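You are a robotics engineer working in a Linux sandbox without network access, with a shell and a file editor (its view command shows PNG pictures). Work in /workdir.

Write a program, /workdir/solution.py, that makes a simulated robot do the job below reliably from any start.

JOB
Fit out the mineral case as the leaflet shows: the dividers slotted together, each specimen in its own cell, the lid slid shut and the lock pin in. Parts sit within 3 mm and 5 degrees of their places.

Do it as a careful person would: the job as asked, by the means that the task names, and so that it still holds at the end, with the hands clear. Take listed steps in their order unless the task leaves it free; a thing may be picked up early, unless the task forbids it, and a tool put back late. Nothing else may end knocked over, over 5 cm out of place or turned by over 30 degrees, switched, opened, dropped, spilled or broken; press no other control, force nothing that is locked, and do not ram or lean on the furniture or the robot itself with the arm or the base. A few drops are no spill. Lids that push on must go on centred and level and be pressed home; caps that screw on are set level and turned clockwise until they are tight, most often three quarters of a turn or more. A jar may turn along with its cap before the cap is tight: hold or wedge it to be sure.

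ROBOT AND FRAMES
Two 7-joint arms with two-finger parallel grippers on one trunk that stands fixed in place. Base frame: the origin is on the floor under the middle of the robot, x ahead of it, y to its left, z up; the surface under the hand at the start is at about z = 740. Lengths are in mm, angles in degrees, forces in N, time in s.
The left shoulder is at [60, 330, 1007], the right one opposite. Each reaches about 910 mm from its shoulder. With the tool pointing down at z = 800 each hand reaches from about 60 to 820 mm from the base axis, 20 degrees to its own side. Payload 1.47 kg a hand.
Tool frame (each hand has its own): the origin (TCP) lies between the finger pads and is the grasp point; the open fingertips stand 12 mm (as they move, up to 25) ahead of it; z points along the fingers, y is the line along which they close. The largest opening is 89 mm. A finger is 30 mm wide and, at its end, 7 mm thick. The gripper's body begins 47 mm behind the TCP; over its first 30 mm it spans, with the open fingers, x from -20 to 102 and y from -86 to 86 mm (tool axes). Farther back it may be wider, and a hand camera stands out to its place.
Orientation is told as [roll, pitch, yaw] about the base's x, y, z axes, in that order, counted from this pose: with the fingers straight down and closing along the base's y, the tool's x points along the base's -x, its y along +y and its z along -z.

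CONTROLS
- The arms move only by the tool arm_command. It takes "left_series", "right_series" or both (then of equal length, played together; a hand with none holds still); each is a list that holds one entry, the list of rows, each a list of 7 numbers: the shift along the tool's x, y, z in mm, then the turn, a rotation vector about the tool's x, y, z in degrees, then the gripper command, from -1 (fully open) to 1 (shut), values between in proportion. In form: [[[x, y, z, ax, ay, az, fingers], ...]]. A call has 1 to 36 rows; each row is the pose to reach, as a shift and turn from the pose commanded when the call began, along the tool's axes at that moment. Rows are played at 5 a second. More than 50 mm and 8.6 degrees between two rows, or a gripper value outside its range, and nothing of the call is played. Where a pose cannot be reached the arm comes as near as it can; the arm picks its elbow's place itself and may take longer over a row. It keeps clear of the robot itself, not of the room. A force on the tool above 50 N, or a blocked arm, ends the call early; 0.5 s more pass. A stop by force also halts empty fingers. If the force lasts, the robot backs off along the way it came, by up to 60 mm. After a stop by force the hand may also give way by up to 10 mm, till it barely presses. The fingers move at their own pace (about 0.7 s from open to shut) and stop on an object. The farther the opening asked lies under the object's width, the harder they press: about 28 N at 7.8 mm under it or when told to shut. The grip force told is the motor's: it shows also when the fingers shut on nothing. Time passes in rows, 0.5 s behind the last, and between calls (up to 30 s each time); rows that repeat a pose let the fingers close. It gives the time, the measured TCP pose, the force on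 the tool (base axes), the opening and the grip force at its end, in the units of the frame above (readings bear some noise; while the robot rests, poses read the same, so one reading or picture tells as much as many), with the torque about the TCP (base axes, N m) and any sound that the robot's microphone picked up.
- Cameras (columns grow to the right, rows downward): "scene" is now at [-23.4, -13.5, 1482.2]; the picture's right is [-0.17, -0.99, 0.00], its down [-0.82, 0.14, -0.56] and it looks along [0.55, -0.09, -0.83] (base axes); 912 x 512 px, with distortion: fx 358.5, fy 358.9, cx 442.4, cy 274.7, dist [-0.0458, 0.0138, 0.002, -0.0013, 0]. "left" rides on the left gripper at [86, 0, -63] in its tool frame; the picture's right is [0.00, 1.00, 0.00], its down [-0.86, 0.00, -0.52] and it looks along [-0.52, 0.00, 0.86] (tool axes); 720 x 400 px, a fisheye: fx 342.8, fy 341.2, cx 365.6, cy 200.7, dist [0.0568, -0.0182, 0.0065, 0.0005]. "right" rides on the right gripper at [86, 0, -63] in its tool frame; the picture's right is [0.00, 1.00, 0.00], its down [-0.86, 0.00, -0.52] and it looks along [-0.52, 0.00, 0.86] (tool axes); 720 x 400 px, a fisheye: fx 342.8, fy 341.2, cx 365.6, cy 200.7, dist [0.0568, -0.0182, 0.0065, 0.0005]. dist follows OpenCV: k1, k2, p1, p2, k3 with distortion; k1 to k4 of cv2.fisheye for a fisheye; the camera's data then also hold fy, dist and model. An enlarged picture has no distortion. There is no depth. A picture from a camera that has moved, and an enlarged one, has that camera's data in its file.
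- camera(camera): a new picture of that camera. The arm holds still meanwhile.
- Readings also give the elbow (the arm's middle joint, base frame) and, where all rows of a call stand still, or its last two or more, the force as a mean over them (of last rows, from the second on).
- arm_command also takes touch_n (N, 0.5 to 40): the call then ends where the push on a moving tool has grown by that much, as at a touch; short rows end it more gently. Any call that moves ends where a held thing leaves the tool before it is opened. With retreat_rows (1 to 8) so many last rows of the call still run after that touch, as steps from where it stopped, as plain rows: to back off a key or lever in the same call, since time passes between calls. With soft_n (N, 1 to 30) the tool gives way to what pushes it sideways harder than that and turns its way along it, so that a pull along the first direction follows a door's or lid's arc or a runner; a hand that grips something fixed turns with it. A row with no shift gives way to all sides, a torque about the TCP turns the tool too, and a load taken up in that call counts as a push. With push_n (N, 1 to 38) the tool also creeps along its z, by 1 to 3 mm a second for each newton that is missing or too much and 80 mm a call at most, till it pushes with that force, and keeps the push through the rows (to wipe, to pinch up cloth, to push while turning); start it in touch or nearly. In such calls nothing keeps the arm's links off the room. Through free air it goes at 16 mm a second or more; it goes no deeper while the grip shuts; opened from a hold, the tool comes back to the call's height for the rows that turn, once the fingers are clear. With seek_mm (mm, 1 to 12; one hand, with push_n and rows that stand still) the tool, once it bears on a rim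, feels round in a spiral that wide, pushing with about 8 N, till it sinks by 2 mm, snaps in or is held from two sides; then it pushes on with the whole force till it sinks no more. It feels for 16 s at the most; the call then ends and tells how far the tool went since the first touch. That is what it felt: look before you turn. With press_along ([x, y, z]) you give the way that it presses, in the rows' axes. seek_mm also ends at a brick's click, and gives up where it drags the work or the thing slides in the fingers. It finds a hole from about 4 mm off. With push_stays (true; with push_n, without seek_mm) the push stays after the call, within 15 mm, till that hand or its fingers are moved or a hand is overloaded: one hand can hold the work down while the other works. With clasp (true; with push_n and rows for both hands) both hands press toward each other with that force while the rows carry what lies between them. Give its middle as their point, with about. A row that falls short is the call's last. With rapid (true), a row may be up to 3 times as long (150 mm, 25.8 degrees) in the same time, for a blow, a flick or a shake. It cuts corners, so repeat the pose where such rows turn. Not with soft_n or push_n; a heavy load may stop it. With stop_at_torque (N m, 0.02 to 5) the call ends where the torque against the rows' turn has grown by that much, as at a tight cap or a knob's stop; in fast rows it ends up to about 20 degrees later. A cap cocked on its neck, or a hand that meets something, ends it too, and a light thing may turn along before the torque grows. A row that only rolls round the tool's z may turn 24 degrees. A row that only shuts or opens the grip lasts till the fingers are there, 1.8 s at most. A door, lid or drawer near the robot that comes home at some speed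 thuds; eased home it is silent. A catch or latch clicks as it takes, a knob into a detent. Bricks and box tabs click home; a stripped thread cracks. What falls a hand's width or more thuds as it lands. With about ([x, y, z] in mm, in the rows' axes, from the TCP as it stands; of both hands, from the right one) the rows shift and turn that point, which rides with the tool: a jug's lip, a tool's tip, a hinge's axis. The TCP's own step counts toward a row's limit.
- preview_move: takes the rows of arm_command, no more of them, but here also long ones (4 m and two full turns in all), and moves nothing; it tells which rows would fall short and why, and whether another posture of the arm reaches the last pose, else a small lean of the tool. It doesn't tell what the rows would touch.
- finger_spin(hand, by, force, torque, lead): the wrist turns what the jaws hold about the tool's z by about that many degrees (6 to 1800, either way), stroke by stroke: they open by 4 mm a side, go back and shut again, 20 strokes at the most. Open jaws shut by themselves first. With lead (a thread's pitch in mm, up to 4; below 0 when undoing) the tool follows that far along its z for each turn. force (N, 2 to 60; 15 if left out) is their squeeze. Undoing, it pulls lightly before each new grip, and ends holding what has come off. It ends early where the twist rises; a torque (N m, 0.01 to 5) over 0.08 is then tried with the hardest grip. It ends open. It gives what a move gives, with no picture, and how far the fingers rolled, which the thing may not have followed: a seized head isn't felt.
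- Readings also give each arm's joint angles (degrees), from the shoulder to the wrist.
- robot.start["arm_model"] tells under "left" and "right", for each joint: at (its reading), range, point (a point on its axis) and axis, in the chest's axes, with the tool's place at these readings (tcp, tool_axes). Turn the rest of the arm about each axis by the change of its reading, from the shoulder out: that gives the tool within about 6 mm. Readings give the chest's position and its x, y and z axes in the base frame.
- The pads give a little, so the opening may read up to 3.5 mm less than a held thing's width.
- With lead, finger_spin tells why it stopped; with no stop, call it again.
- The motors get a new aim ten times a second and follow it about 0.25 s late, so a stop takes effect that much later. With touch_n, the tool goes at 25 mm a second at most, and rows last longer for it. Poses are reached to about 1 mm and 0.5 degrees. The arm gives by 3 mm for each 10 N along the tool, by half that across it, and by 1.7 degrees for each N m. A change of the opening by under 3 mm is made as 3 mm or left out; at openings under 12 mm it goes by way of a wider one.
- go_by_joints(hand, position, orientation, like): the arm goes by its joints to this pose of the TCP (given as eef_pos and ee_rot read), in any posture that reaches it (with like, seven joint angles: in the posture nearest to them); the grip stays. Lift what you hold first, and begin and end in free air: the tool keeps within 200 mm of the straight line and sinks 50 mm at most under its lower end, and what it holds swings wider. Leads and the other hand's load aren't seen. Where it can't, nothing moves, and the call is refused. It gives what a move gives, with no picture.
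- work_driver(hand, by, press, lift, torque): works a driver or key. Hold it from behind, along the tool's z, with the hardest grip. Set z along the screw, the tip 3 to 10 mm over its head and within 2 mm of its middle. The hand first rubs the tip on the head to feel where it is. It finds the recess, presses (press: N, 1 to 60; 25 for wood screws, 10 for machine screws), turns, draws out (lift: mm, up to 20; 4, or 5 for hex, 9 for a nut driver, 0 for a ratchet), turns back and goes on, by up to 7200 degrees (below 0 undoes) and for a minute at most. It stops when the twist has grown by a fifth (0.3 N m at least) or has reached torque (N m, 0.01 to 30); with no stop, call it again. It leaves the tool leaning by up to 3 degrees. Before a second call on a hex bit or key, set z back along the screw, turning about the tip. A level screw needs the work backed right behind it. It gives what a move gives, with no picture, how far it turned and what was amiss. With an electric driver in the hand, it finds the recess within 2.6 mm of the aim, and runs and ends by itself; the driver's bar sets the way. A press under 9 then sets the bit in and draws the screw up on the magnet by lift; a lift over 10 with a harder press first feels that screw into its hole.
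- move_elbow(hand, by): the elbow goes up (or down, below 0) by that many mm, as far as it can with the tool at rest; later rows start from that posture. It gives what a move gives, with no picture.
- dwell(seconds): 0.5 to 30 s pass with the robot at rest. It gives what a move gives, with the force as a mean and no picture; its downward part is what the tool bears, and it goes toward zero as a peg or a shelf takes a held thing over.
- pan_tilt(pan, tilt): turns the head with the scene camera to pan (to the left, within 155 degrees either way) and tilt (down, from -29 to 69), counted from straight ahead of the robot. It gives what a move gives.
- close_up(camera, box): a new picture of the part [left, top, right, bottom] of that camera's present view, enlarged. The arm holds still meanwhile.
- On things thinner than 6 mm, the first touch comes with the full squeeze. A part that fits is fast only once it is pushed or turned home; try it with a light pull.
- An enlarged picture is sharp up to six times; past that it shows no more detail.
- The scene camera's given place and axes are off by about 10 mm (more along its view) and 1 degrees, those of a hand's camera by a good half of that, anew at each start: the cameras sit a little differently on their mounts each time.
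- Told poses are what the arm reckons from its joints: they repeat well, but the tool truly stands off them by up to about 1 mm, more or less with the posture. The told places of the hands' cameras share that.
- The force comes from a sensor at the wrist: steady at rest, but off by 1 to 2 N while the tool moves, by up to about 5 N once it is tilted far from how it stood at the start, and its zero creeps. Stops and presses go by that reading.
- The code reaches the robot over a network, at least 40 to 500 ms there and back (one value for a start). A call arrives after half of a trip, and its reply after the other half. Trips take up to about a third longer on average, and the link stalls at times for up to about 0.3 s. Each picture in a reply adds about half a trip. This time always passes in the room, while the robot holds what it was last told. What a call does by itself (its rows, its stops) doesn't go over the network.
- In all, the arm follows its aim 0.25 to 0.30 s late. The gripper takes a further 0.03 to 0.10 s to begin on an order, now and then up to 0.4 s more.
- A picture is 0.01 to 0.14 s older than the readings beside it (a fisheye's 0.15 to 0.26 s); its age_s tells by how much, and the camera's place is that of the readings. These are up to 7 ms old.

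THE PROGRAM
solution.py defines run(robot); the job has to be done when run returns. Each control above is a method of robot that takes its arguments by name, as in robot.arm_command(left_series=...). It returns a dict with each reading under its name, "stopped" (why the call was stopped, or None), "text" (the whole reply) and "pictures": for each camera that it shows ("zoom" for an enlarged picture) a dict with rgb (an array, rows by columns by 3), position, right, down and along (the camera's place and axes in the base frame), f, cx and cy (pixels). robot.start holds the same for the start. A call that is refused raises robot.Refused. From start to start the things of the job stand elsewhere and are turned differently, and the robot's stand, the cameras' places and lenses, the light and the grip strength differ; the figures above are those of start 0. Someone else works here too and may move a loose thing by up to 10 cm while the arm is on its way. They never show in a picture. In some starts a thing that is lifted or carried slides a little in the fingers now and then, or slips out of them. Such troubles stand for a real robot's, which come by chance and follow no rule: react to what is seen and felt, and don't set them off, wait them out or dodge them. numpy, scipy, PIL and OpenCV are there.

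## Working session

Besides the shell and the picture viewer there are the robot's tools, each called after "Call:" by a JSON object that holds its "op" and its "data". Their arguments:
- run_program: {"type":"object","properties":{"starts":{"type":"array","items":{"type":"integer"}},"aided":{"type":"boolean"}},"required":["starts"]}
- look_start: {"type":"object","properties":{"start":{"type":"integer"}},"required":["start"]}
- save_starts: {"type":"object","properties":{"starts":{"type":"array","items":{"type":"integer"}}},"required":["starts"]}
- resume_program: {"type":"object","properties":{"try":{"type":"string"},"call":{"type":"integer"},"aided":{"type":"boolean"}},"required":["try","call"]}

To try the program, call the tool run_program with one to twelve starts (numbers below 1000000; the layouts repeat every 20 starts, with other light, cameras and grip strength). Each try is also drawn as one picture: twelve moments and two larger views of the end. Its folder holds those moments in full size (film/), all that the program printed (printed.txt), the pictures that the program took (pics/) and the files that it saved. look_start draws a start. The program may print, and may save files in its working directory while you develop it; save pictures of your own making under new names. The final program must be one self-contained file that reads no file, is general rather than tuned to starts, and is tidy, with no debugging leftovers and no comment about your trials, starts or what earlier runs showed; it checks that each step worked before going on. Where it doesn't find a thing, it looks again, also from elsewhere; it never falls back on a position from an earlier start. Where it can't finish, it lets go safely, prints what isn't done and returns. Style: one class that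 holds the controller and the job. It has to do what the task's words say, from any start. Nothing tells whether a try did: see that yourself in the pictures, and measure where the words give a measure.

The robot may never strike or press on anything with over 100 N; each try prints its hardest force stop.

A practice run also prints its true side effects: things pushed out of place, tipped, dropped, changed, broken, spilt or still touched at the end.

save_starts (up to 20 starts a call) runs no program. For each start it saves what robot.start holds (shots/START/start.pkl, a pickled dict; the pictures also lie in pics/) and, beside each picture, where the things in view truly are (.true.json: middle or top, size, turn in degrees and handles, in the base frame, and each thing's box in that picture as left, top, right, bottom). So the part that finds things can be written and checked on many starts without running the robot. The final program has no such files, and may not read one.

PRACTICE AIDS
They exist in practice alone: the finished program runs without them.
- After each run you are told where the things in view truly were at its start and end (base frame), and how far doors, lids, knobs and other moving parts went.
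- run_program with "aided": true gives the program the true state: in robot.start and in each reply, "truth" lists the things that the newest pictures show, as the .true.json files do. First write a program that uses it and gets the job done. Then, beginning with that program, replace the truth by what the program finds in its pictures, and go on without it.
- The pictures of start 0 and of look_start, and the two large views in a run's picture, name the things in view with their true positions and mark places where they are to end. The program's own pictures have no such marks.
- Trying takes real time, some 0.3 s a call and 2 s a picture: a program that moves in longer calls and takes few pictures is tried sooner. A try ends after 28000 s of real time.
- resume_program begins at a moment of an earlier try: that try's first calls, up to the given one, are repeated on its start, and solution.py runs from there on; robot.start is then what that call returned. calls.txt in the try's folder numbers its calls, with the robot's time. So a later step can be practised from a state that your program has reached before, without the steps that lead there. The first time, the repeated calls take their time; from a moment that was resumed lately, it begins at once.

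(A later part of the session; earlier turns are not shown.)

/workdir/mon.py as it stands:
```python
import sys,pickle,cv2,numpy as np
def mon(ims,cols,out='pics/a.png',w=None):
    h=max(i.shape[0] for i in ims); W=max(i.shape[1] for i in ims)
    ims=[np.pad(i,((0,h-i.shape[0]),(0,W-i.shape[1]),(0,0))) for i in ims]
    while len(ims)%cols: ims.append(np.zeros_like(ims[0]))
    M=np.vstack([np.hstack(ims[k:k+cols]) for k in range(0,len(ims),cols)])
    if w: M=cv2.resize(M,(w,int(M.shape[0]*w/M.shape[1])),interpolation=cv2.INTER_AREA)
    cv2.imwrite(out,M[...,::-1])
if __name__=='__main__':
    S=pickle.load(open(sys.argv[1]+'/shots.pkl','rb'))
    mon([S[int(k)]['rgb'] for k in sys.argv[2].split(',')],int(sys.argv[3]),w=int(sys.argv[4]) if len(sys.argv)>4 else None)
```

View /workdir/runs/063_start93/film.png

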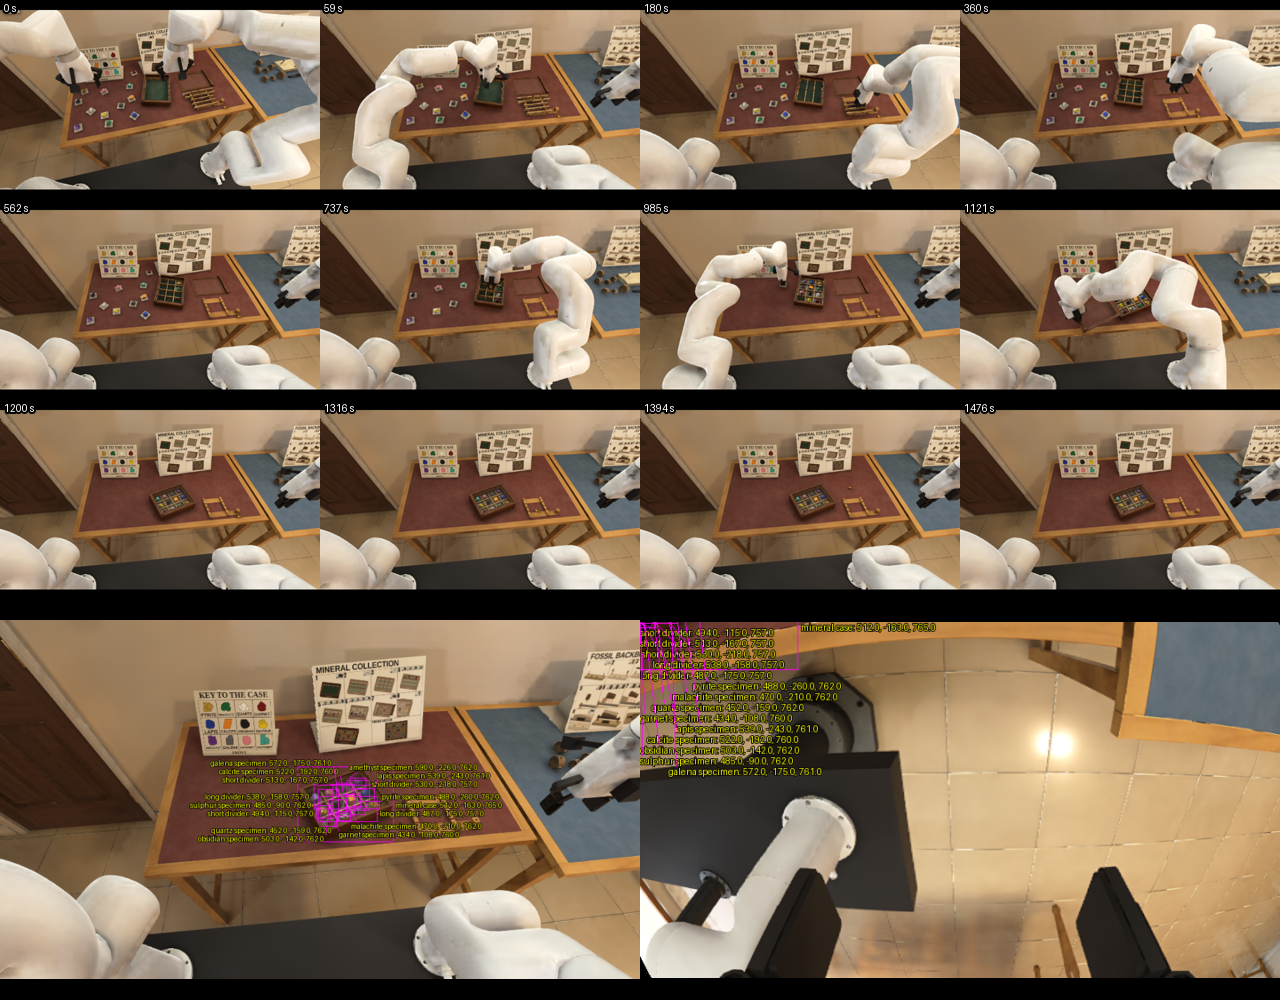

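```bash
cd /workdir; echo ----; cat off.py; echo ----; cat build.sh; ls src
```

```text
Ctx+2: roam()/views_round()/bar_model written (r3.py offline test on run 023 = forced drops by drop.py Collect); handover IK: LEFT=shift(430,y,930)@rot(x,90)@rot(z,roll), like (4,15,0,140,94,88,-65) roll 0=camera fwd, -90 down (J7 25), +90 up (-155)
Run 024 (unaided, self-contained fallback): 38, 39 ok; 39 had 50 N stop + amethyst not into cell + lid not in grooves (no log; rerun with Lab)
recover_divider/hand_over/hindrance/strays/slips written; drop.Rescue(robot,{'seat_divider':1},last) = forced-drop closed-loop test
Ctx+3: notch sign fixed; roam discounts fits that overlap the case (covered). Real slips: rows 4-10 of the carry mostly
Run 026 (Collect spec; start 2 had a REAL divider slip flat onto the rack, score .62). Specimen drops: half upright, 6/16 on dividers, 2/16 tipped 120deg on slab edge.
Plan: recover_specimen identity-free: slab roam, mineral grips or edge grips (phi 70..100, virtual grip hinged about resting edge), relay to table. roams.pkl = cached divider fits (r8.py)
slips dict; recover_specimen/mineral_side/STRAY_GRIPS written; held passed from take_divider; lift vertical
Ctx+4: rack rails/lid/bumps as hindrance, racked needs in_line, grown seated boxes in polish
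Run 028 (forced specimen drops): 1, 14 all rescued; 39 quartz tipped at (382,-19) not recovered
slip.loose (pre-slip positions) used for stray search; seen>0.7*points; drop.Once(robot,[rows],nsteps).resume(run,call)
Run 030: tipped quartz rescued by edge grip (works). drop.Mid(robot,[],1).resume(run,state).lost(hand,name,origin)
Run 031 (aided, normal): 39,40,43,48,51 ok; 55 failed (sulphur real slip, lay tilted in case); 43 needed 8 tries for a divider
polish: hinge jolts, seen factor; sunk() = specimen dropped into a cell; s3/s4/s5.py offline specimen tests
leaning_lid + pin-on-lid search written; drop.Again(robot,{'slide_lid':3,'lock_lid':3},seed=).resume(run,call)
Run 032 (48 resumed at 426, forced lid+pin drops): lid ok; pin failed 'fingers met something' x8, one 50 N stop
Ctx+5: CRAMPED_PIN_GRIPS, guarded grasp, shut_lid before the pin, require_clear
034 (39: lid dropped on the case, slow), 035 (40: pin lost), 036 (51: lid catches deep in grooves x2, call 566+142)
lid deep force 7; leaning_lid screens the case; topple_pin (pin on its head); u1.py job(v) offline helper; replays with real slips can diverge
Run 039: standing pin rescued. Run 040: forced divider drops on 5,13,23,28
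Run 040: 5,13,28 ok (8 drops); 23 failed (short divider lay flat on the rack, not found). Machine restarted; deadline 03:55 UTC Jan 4
level_divider updates held z; note_slip; put-back divider counts as lost. Run 041: Lab unaided 60-69
Run 042 (Lab 67,70-79): all ok but 72 (fallen sulphur judged mineral-up; fixed by edge test). ends.py RUN -> end montage; ./lq RUN pattern N = compact log
Run 044 (forced drops 23,100,102,106,109,110,116,119): 6/8 FAILED on specimens lying crooked in a cell
PLAN (after 044): stray planner with 3 families (mineral w/ known widths+label frame, base edges lean 60..180, base faces pinch), clearance cost along tool axis, own body as obstacle, slip.failed for diversity, ordinary search only every 4th try, 2nd feel 8 N.
Run 057 (main057, 82-87): 5/6; 82 failed (sulphur moved next to case wall) -> reach_specimen/rescue, FINGER_PROFILE (14 thick), case screen in inspect. 061 Nudge harness: 35/35 ok; start 2 last short divider slipped to floor -> carried inward low. roam bins by lean: 11/11 hard cases found offline.
Run 062 (Mix forced drops, 6 starts): 5/6, rhodonite bounced to floor. Run 063 = finals with main063.py on 88-99
----
from lab import *
from mon import mon
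def job_for(start):
    return MineralCaseJob(SimpleNamespace(start=pickle.load(open(f'/workdir/shots/{start%20}/start.pkl','rb'))))
def views_of(J,run):
    V=[]
    for p in pickle.load(open(run+'/shots.pkl','rb')):
        v=J.view_of(p['cam'],p); v.tag=p.get('tag'); v.truth=p.get('truth'); v.obj=p.get('obj'); v.gap=p.get('gap'); V.append(v)
    return V
def replay(run):
    import glob
    run=glob.glob(f'/workdir/runs/{run}')[0]
    J=job_for(int(run.split('start')[-1].split('_')[0])); return J,load_views(run)
def at(J,v):
    for k,x in v.state.items(): setattr(J,k,x)
    return v
def draw(J,v,items,im=None):
    im=v.rgb.astype(np.uint8).copy() if im is None else im
    for m,P in items:
        W=apply(P,m.points);uv=J.project(v,W);ok=J.shows(v,W,uv)&J.in_sight(m,apply(inv(P),J.eye(v)[:3,3]))
        for u in uv[ok]: cv2.circle(im,tuple((u*8).round().astype(int).tolist()),9,(0,255,255),-1,cv2.LINE_AA,3)
    return im
----
#!/bin/bash
cd /workdir; cat src/[0-9]*.py > main.py; python3 -c "import main"
00_head.py
10_init.py
20_motion.py
25_hands.py
30_camera.py
40_models.py
50_fit.py
60_table.py
70_case.py
80_job.py
```

```bash
cd /workdir && sed -n 1,260p solution.py
```

```text
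"""Fits out the mineral case: dividers, twelve specimens, sliding lid and lock pin.

Every part is found by fitting a model of its edges to the pictures. The hand cameras are
calibrated on the case, each part is looked at just before it is gripped and again in the
fingers, and each step is checked by touch or sight before the next one begins.

Poses are 4 x 4 matrices in mm, angles are in degrees. A part's frame has its origin on its
underside. The case's x points to the low wall that the lid enters over, its y to the back.
"""
from itertools import product
from types import SimpleNamespace

import cv2
import numpy as np
from numpy.linalg import inv, norm
from scipy import fft, ndimage
from scipy.optimize import linear_sum_assignment
from scipy.sparse import csgraph, csr_matrix
from scipy.spatial.transform import Rotation


def rot(axis, angle):
    matrix = np.eye(4)
    matrix[:3, :3] = Rotation.from_euler(axis, angle, degrees=True).as_matrix()
    return matrix


def shift(x, y, z):
    matrix = np.eye(4)
    matrix[:3, 3] = x, y, z
    return matrix


def nudge(step):
    """The pose for a shift and a rotation vector."""
    matrix = shift(*step[:3])
    matrix[:3, :3] = Rotation.from_rotvec(step[3:6], degrees=True).as_matrix()
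    return matrix


def step_of(pose):
    return np.r_[pose[:3, 3], Rotation.from_matrix(pose[:3, :3]).as_rotvec(degrees=True)]


def apply(pose, points):
    return np.asarray(points, float) @ pose[:3, :3].T + pose[:3, 3]


def wrap(angle):
    return (angle + 180.0) % 360.0 - 180.0


def swing_of(pose):
    """The rotation vector that leans the pose's z from the vertical to where it points."""
    axis = np.cross((0.0, 0.0, np.copysign(1.0, pose[2, 2])), pose[:3, 2])
    return axis * tilt_of(pose) / max(norm(axis), 1e-9)


def yaw_of(pose):
    """The turn about the vertical that is left when the lean is taken out."""
    upright = nudge(np.r_[0, 0, 0, -swing_of(pose)]) @ pose
    return np.degrees(np.arctan2(-upright[0, 1], upright[1, 1]))


def tilt_of(pose):
    return np.degrees(np.arccos(np.clip(abs(pose[2, 2]), 0.0, 1.0)))


def flat(x, y, z, yaw):
    return shift(x, y, z) @ rot("z", yaw)


def tool_at(x, y, z, yaw, lean=0.0):
    """The tool pointing down; a positive lean raises the camera's side."""
    return flat(x, y, z, yaw) @ rot("y", 180.0 + lean)


def grips(x, y, z, turns, leans=(0,)):
    """Tool poses in a part's frame with this point of it 4 mm inside the pads' ends.
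    A leaning finger takes it near its lower corner, which so stays off the ground."""
    return [tool_at(x, y, z, turn, lean) @ shift(np.clip(lean / 4.0, -7.5, 7.5), 0, -21)
            for lean in leans for turn in turns]


def corners(x, y, z=0.0):
    return np.array([(a, b, z) for a in x for b in y], float)


TABLE = 740.0
CRUISE = TABLE + 105.0
MAP_X, MAP_Y = np.arange(120.0, 1000.0, 5.0), np.arange(-900.0, 700.0, 5.0)
CARD_SLOPE = 0.5

SHOULDER = {"right": np.array([60.0, -330.0, 1007.0]), "left": np.array([60.0, 330.0, 1007.0])}
HOME = {hand: (tool_at(400, at[1], 1000, 180), (0, -27, 0, 137, 0, 70, 0)) for hand, at in SHOULDER.items()}
PARKED = {"left": (tool_at(200, 640, 1050, 240), (-66, -27, 0, 129, 0, 78, -6)),
          "right": (tool_at(250, -560, 1050, 180), (0, -46, -34, 133, -24, 87, -24))}
WRIST_BACK, WRIST_SIDE, STRETCH, ROLL_LIMIT = 247.0, 76.0, (130.0, 634.0), 160.0
HAND = np.vstack([corners((-15, 15), (-30, 30), 25), corners((-30, 30), (-75, 75), -47),
                  corners((105,), (-30, 30), -47), corners((-50, 50), (-50, 50), -150)])
CAMERA_MOUNT = shift(86.0, 0.0, -63.0) @ rot("xyz", [-31.1, 0.0, 90.0])
FULL_GAP = 88.8
FINGERTIP = ([0.0, 6.5, 22.0, 44.0, 66.0, 89.0], [24.1, 24.8, 25.2, 23.6, 19.7, 13.0])
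# Distances from the fingertip, each with how far points of the finger lie from its pad's face there.
FINGER_PROFILE = ((0, (0, 3, 6)), (9, (9, 14)), (25, (0, 14)), (44, (18,)), (50, (27,)), (58, (45,)))

FLOOR, LEDGE, RIM = 7.0, 41.0, 51.0
CASE_OUTLINE = corners((-122.5, 122.5), (-92, 92))
WHOLE_CASE = [(-124, 124, -94, 94, 0, RIM - 1.0)]
PITCH, GRID_X = 54.0, -3.5
HOLE_X, HANDLE_TOP, LID_NOSE = 114.5, 18.0, -117.0
PIN_HEAD, PIN_SHAFT = 14.8, 27.5
PIN_SEAT = shift(HOLE_X, 0.0, LEDGE + HANDLE_TOP) @ rot("y", 90.0)
# The way of the lid's nose into the grooves: x, y, height, dip and skew. One corner goes in first
# and is laid against its wall, which leaves the other one room to follow.
LID_ENTRY = ((135, -5, 5, 1.5, 5), (122.5, -5, 5, 1.5, 5), (122.5, 2.5, 5, 1.5, 5), (111, 1.5, 5, 1.5, 0),
             (111, 0.5, -3, 1.5, 0), (97, 0, -2, 1.2, 0), (80, 0, -1, 0.8, 0), (50, 0, 0, 0.4, 0),
             (20, 0, 0.4, 0.1, 0), (-40, 0, 0.6, 0, 0), (-100, 0, 0.6, 0, 0))
DIVIDER_LENGTH = {"long": 218.0, "short": 164.0}
DIVIDER_HEIGHT, BASE_TOP = 20.0, 6.0
DIVIDER_SEATS = [("long", flat(GRID_X, y * PITCH, FLOOR, 0.0)) for y in (0.5, -0.5)] + [
    ("short", flat(GRID_X + x * PITCH, 0.0, FLOOR, 90.0)) for x in (-1, 0, 1)]
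NOTCHES = {"long": (-PITCH, 0.0, PITCH), "short": (-PITCH / 2.0, PITCH / 2.0)}
RAILS = [(x - 8, x + 8, -45, 45, -7, 7) for x in (-60, 60)]
WALL_TOPS = {"long": flat(-10.0, 87.5, RIM, 0.0), "short": flat(-118.0, 0.0, RIM, 90.0)}
KEY = [["pyrite", "malachite", "quartz", "garnet"],
       ["lapis", "calcite", "obsidian", "sulphur"],
       ["amethyst", "galena", "rhodonite", "amazonite"]]
CELLS = {name: shift(GRID_X + (column - 1.5) * PITCH, (1 - row) * PITCH, FLOOR)
         for row, names in enumerate(KEY) for column, name in enumerate(names)}

# Each mineral's red, green and blue, as logarithms of their ratios to those of its white base.
COLOURS = {"pyrite": (-0.26, -0.48, -1.21), "malachite": (-1.33, -0.45, -0.83), "quartz": (0.13, 0.15, 0.22),
           "garnet": (-0.56, -1.55, -1.5), "lapis": (-0.85, -0.59, 0.06), "calcite": (0.24, -0.03, -0.75),
           "obsidian": (-1.4, -1.4, -1.4), "sulphur": (0.05, -0.03, -1.36), "amethyst": (-0.51, -0.86, -0.2),
           "galena": (-0.9, -0.9, -0.85), "rhodonite": (0.17, -0.25, -0.07), "amazonite": (-0.48, 0.07, 0.08)}

# The minerals' widths from front to back; they are about 28 from side to side and 31 aslant.
MINERAL_WIDTHS = {**dict.fromkeys(CELLS, 26.0), **dict.fromkeys(("garnet", "calcite", "galena", "amazonite"), 23.5),
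                  "quartz": 21.0, "rhodonite": 28.5}

# The labels' capitals are 30 units wide, but for these.
LETTER_WIDTHS = {"I": 16, "M": 39, "P": 25, "S": 23, **dict.fromkeys("GHOQ", 32), **dict.fromkeys("ELT", 28)}

# Grips, the better ones first. A specimen goes into its cell with the fingers closing from front to back.
SQUARE_GRIPS = grips(0, 2, 16, (0, 180))
SPECIMEN_GRIPS = (grips(0, 2, 16, (0, 180), (0, 10, 20, -15, 30)) + grips(0, 2, 16, (90, 270), (0, 10, 20, -15, 30))
                  + grips(0, 2, 16, range(0, 360, 30), (30, 40)))
# Margins round the fingers, and how much doubt it adds to a grip if something lies within them.
CRAMPED = ((-2.5, 22.0), (-1.2, 9.0), (0.2, 2.5), (1.5, 1.0))
DIVIDER_GRIP = {kind: grips(75.0 - length / 2.0, 0, 10, (0,))[0] for kind, length in DIVIDER_LENGTH.items()}
LID_GRIPS = grips(HOLE_X, 0, 10, (-90, 90)) + grips(HOLE_X, 0, 12, (-90, 90), (10, 20, -10))
WALL_GRIPS = grips(-118, 0, RIM - 6, (90, 270)) + [grip for y in (-87.5, 87.5)
                                                   for grip in grips(0, y, RIM - 6, (0, 180))]
PIN_GRIPS = grips(-7, 0, -1, (180, 0))
# For a pin that lies close to something: aslant, by its ends, and with the pads' edges.
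CRAMPED_PIN_GRIPS = [grip @ shift(side, 0, 0) for turn in (0, 15, -15, 90, 30, -30, 75, -75, 45, -45, 60, -60)
                     for grip in grips(13.4 * abs(np.sin(np.radians(turn))) - 7.0, 0, -1, (turn + 180, turn))
                     for side in (0, 10, -10)]
LEANING_PIN_GRIP = tool_at(-7, 0, 0, 180, 50) @ shift(9, 0, -17)

# The left tool as it takes the end of a divider that lies level in the air along the base's y.
HANDOVER = shift(430.0, 50.0, 930.0) @ rot("x", 90.0)
BEFORE_HANDOVER = (HANDOVER @ shift(0, 0, -200), (-26, 20, 0, 132, 67, 102, -65))

# Ways to turn a colour into one value in which a part is brighter than what lies round it.
SHADES = {"wood on red": lambda tone: tone[..., 1], "wood on green": lambda tone: tone[..., 0] - tone[..., 1],
          "brass": lambda tone: 2.0 * (tone[..., 1] - tone[..., 2]),
          "white": lambda tone: 2.5 * tone.min(-1) - 1.5 * tone.max(-1)}

# How far a fit may move a pose: shifts along and turns about the part's own axes.
ON_TABLE = (10.0, 10.0, 0.0, 0.0, 0.0, 10.0)
NEARLY_LEVEL = (10.0, 10.0, 10.0, 1.0, 1.0, 10.0)
FLAT_ON_TABLE = (10.0, 10.0, 1.5, 0.0, 0.0, 10.0)


class MineralCaseJob:
    """The controller of both arms and the job that it does with them."""

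    def __init__(self, robot):
        self.robot = robot
        self.reading = robot.start
        self.aim = {hand: self.told_pose(hand) for hand in SHOULDER}
        self.grip = {hand: self.gap(hand) for hand in SHOULDER}
        self.lens = dict(robot.start["pictures"])
        self.correction = {camera: np.zeros(7) for camera in ("scene", "left", "right")}
        self.models = {"lid": self.lid_model(True), "lid in grooves": self.lid_model(False), "pin": self.pin_model(),
                       "pin on its head": self.collar_model(),
                       "base": self.specimen_model(False), "specimen": self.specimen_model(True),
                       "long": self.divider_model("long"), "short": self.divider_model("short")}
        self.words = {name: self.word_shape(self.printed(name)) for name in CELLS}
        self.active = None
        self.load = None
        self.occupied = self.to_cards = None
        self.case = None
        self.loose = {}
        self.sought, self.slips = None, {}
        self.rack, self.bumps, self.tried = [], [], []
        self.random = np.random.default_rng(0)
        self.seated = 0
        self.filled = []
        self.lid_on = self.pin_in = False

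    @staticmethod
    def require(condition, complaint):
        if not condition:
            raise RuntimeError(complaint)

    # ---------------------------------------------------------------- motion

    def told_pose(self, hand):
        return (shift(*self.reading[f"{hand}_eef_pos"]) @ rot("xyz", self.reading[f"{hand}_ee_rot"])
                @ rot("y", 180.0))

    def gap(self, hand):
        return self.reading[f"{hand}_finger_gap"]

    def force(self, hand):
        return np.array(self.reading.get(f"{hand}_mean force", self.reading[f"{hand}_force"]))

    @staticmethod
    def fingertip(gap):
        """How far the fingertips stand ahead of the TCP at this opening."""
        return float(np.interp(gap, *FINGERTIP))

    def play(self, hand, poses, gap=None, **options):
        """Sends the poses as rows. Tells whether all of them were reached."""
        if gap is not None:
            self.grip[hand] = gap
        fingers = float(np.clip(1.0 - 2.0 * self.grip[hand] / FULL_GAP, -1.0, 1.0))
        for first in range(0, len(poses), 36):
            batch = poses[first:first + 36]
            origin = inv(self.aim[hand])
            rows = [[*map(float, step_of(origin @ pose)), fingers] for pose in batch]
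            self.reading = self.robot.arm_command(**{f"{hand}_series": [rows]}, **options)
            miss = step_of(inv(batch[-1]) @ self.told_pose(hand))
            short = bool(self.reading["stopped"]) or "out of reach" in self.reading["text"]
            adrift = norm(miss[:3]) > 8.0 or norm(miss[3:]) > 4.0
            self.aim[hand] = self.told_pose(hand) if short or adrift or "push_n" in options else batch[-1]
            if short or (adrift and "push_n" not in options):
                return False
        return True

    @staticmethod
    def between(start, end, stride, turn=7.0):
        """Evenly spaced poses on the straight way from one pose to another."""
        way = step_of(inv(start) @ end)
        count = int(np.ceil(max(norm(way[:3]) / stride, norm(way[3:]) / turn, 1.0)))
        return [start @ nudge(way * k / count) for k in range(1, count + 1)]

    def move(self, hand, *goals, stride=30.0, turn=7.0, gap=None, **options):
        """Goes through the goals on straight lines."""
        poses = [self.aim[hand]]
        for goal in goals:
            poses += self.between(poses[-1], goal, stride, turn)
        return self.play(hand, poses[1:], gap, **options)

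    def set_gap(self, hand, gap):
        self.play(hand, [self.aim[hand]] * 3, gap)
        return self.gap(hand)
```

```bash
cd /workdir && for s in 88 93 99; do ls -l --time-style=full-iso runs/063_start$s/solution.py runs/063_start$s/film.png | awk '{print $6,$7,$9}'; done; ls -l --time-style=full-iso main063.py | awk '{print $6,$7,$9}'
cat > z1.py <<'E'
import glob,cv2,numpy as np
from mon import mon
ims=[]
for d in sorted(glob.glob('runs/063_*')):
    fs=sorted([f for f in glob.glob(d+'/pics/*.png') if f.endswith(('_left.png','_right.png'))],key=lambda f:int(f.split('/')[-1].split('_')[0]))
    im=cv2.imread(fs[-1])[60:350,205:525,::-1]
    im=cv2.resize(np.rot90(im,-1).copy(),None,fx=2,fy=2,interpolation=cv2.INTER_CUBIC)
    im=(255*(im/255.)**0.6).astype(np.uint8)
    cv2.putText(im,d[-2:],(10,30),0,0.9,(255,255,0),2); ims.append(im)
mon(ims,4,w=2000)
E
python3 z1.py; grep -n "def " solution.py | sed -n 1,200p | awk -F'def ' '{print $1 $2}' | cut -c1-70 | tail -60
```

```text
1970-01-01 00:00:00.000000000 runs/063_start88/film.png
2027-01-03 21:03:30.355618019 runs/063_start88/solution.py
1970-01-01 00:00:00.000000000 runs/063_start93/film.png
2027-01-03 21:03:14.451754756 runs/063_start93/solution.py
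1970-01-01 00:00:00.000000000 runs/063_start99/film.png
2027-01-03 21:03:31.138115761 runs/063_start99/solution.py
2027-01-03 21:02:36.221097167 main063.py
1237:    sight_case(self, view, pose, span, heights):
1242:    lacks_hole(self, view, case):
1248:    calibrate(self, hand):
1281:    refit_case(self, view):
1291:    locate_case(self, hand):
1300:    bring_case(self, suitable):
1315:    plan_slide(self, suitable):
1340:        state(node):
1353:    slide_case(self, path):
1355:        steps(option):
1375:    fillable(self, case, spare):
1379:    lid_way(self, case):
1382:    closable(self, case, spare):
1393:    align(self, hand, seat, held, height, measure):
1406:    seat_divider(self, number):
1419:    level_divider(self, kind, held):
1428:    better_end(self, kind, pose):
1433:    take_divider(self, kind):
1436:        plan(pose):
1454:    enter_divider(self, kind, seat, held):
1461:        hover(along, height, dip):
1477:    held_divider(self, view, pose, half):
1486:    recover_divider(self, kind):
1532:    hand_over(self, kind, held, width):
1563:    place_specimen(self, name):
1568:        direct(pose):
1572:        plan(pose):
1596:    reach_specimen(self, name, plan):
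1604:    pick_specimen(self, hand, grip, pose):
1615:    held_specimen(self, view, pose):
1623:    relay(self, name, hand, grip, pose, taken=False, opening=46.0
1630:        first_suitable(spots, spare, roomy=False):
1651:    recover_specimen(self, name):
1654:        upright(pose):
1687:    rescue(self, name, pose):
1697:    stray_grips(name):
1701:        tipped(side, angle):
1720:    plan_rescue(self, name, pose, things):
1739:    note_filled(self, name):
1746:    slide_lid(self):
1752:    shut_lid(self, viewers):
1768:    enter_lid(self):
1780:        nose_at(x, y, z, dip, skew):
1805:    held_lid(self, view, pose):
1812:    sight_lid(self, hands):
1828:    can_lean(self, hand, pin, spare=0.0):
1833:    lock_lid(self):
1841:    insert_pin(self):
1876:    lay_pin_ready(self, hand):
1878:        ready(pose, spare):
1883:        plan(pose):
1886:        opening(grip):
1910:    topple_pin(self, hand, view, pose):
1923:    press_pin(self):
1941:    note_slip(self, hand, origin, here):
1950:    search_is_due(slip, tries):
1955:    let_go(self):
1972:    attempt(self, step, *arguments):
1988:    run(self):
2000:run(robot):
```

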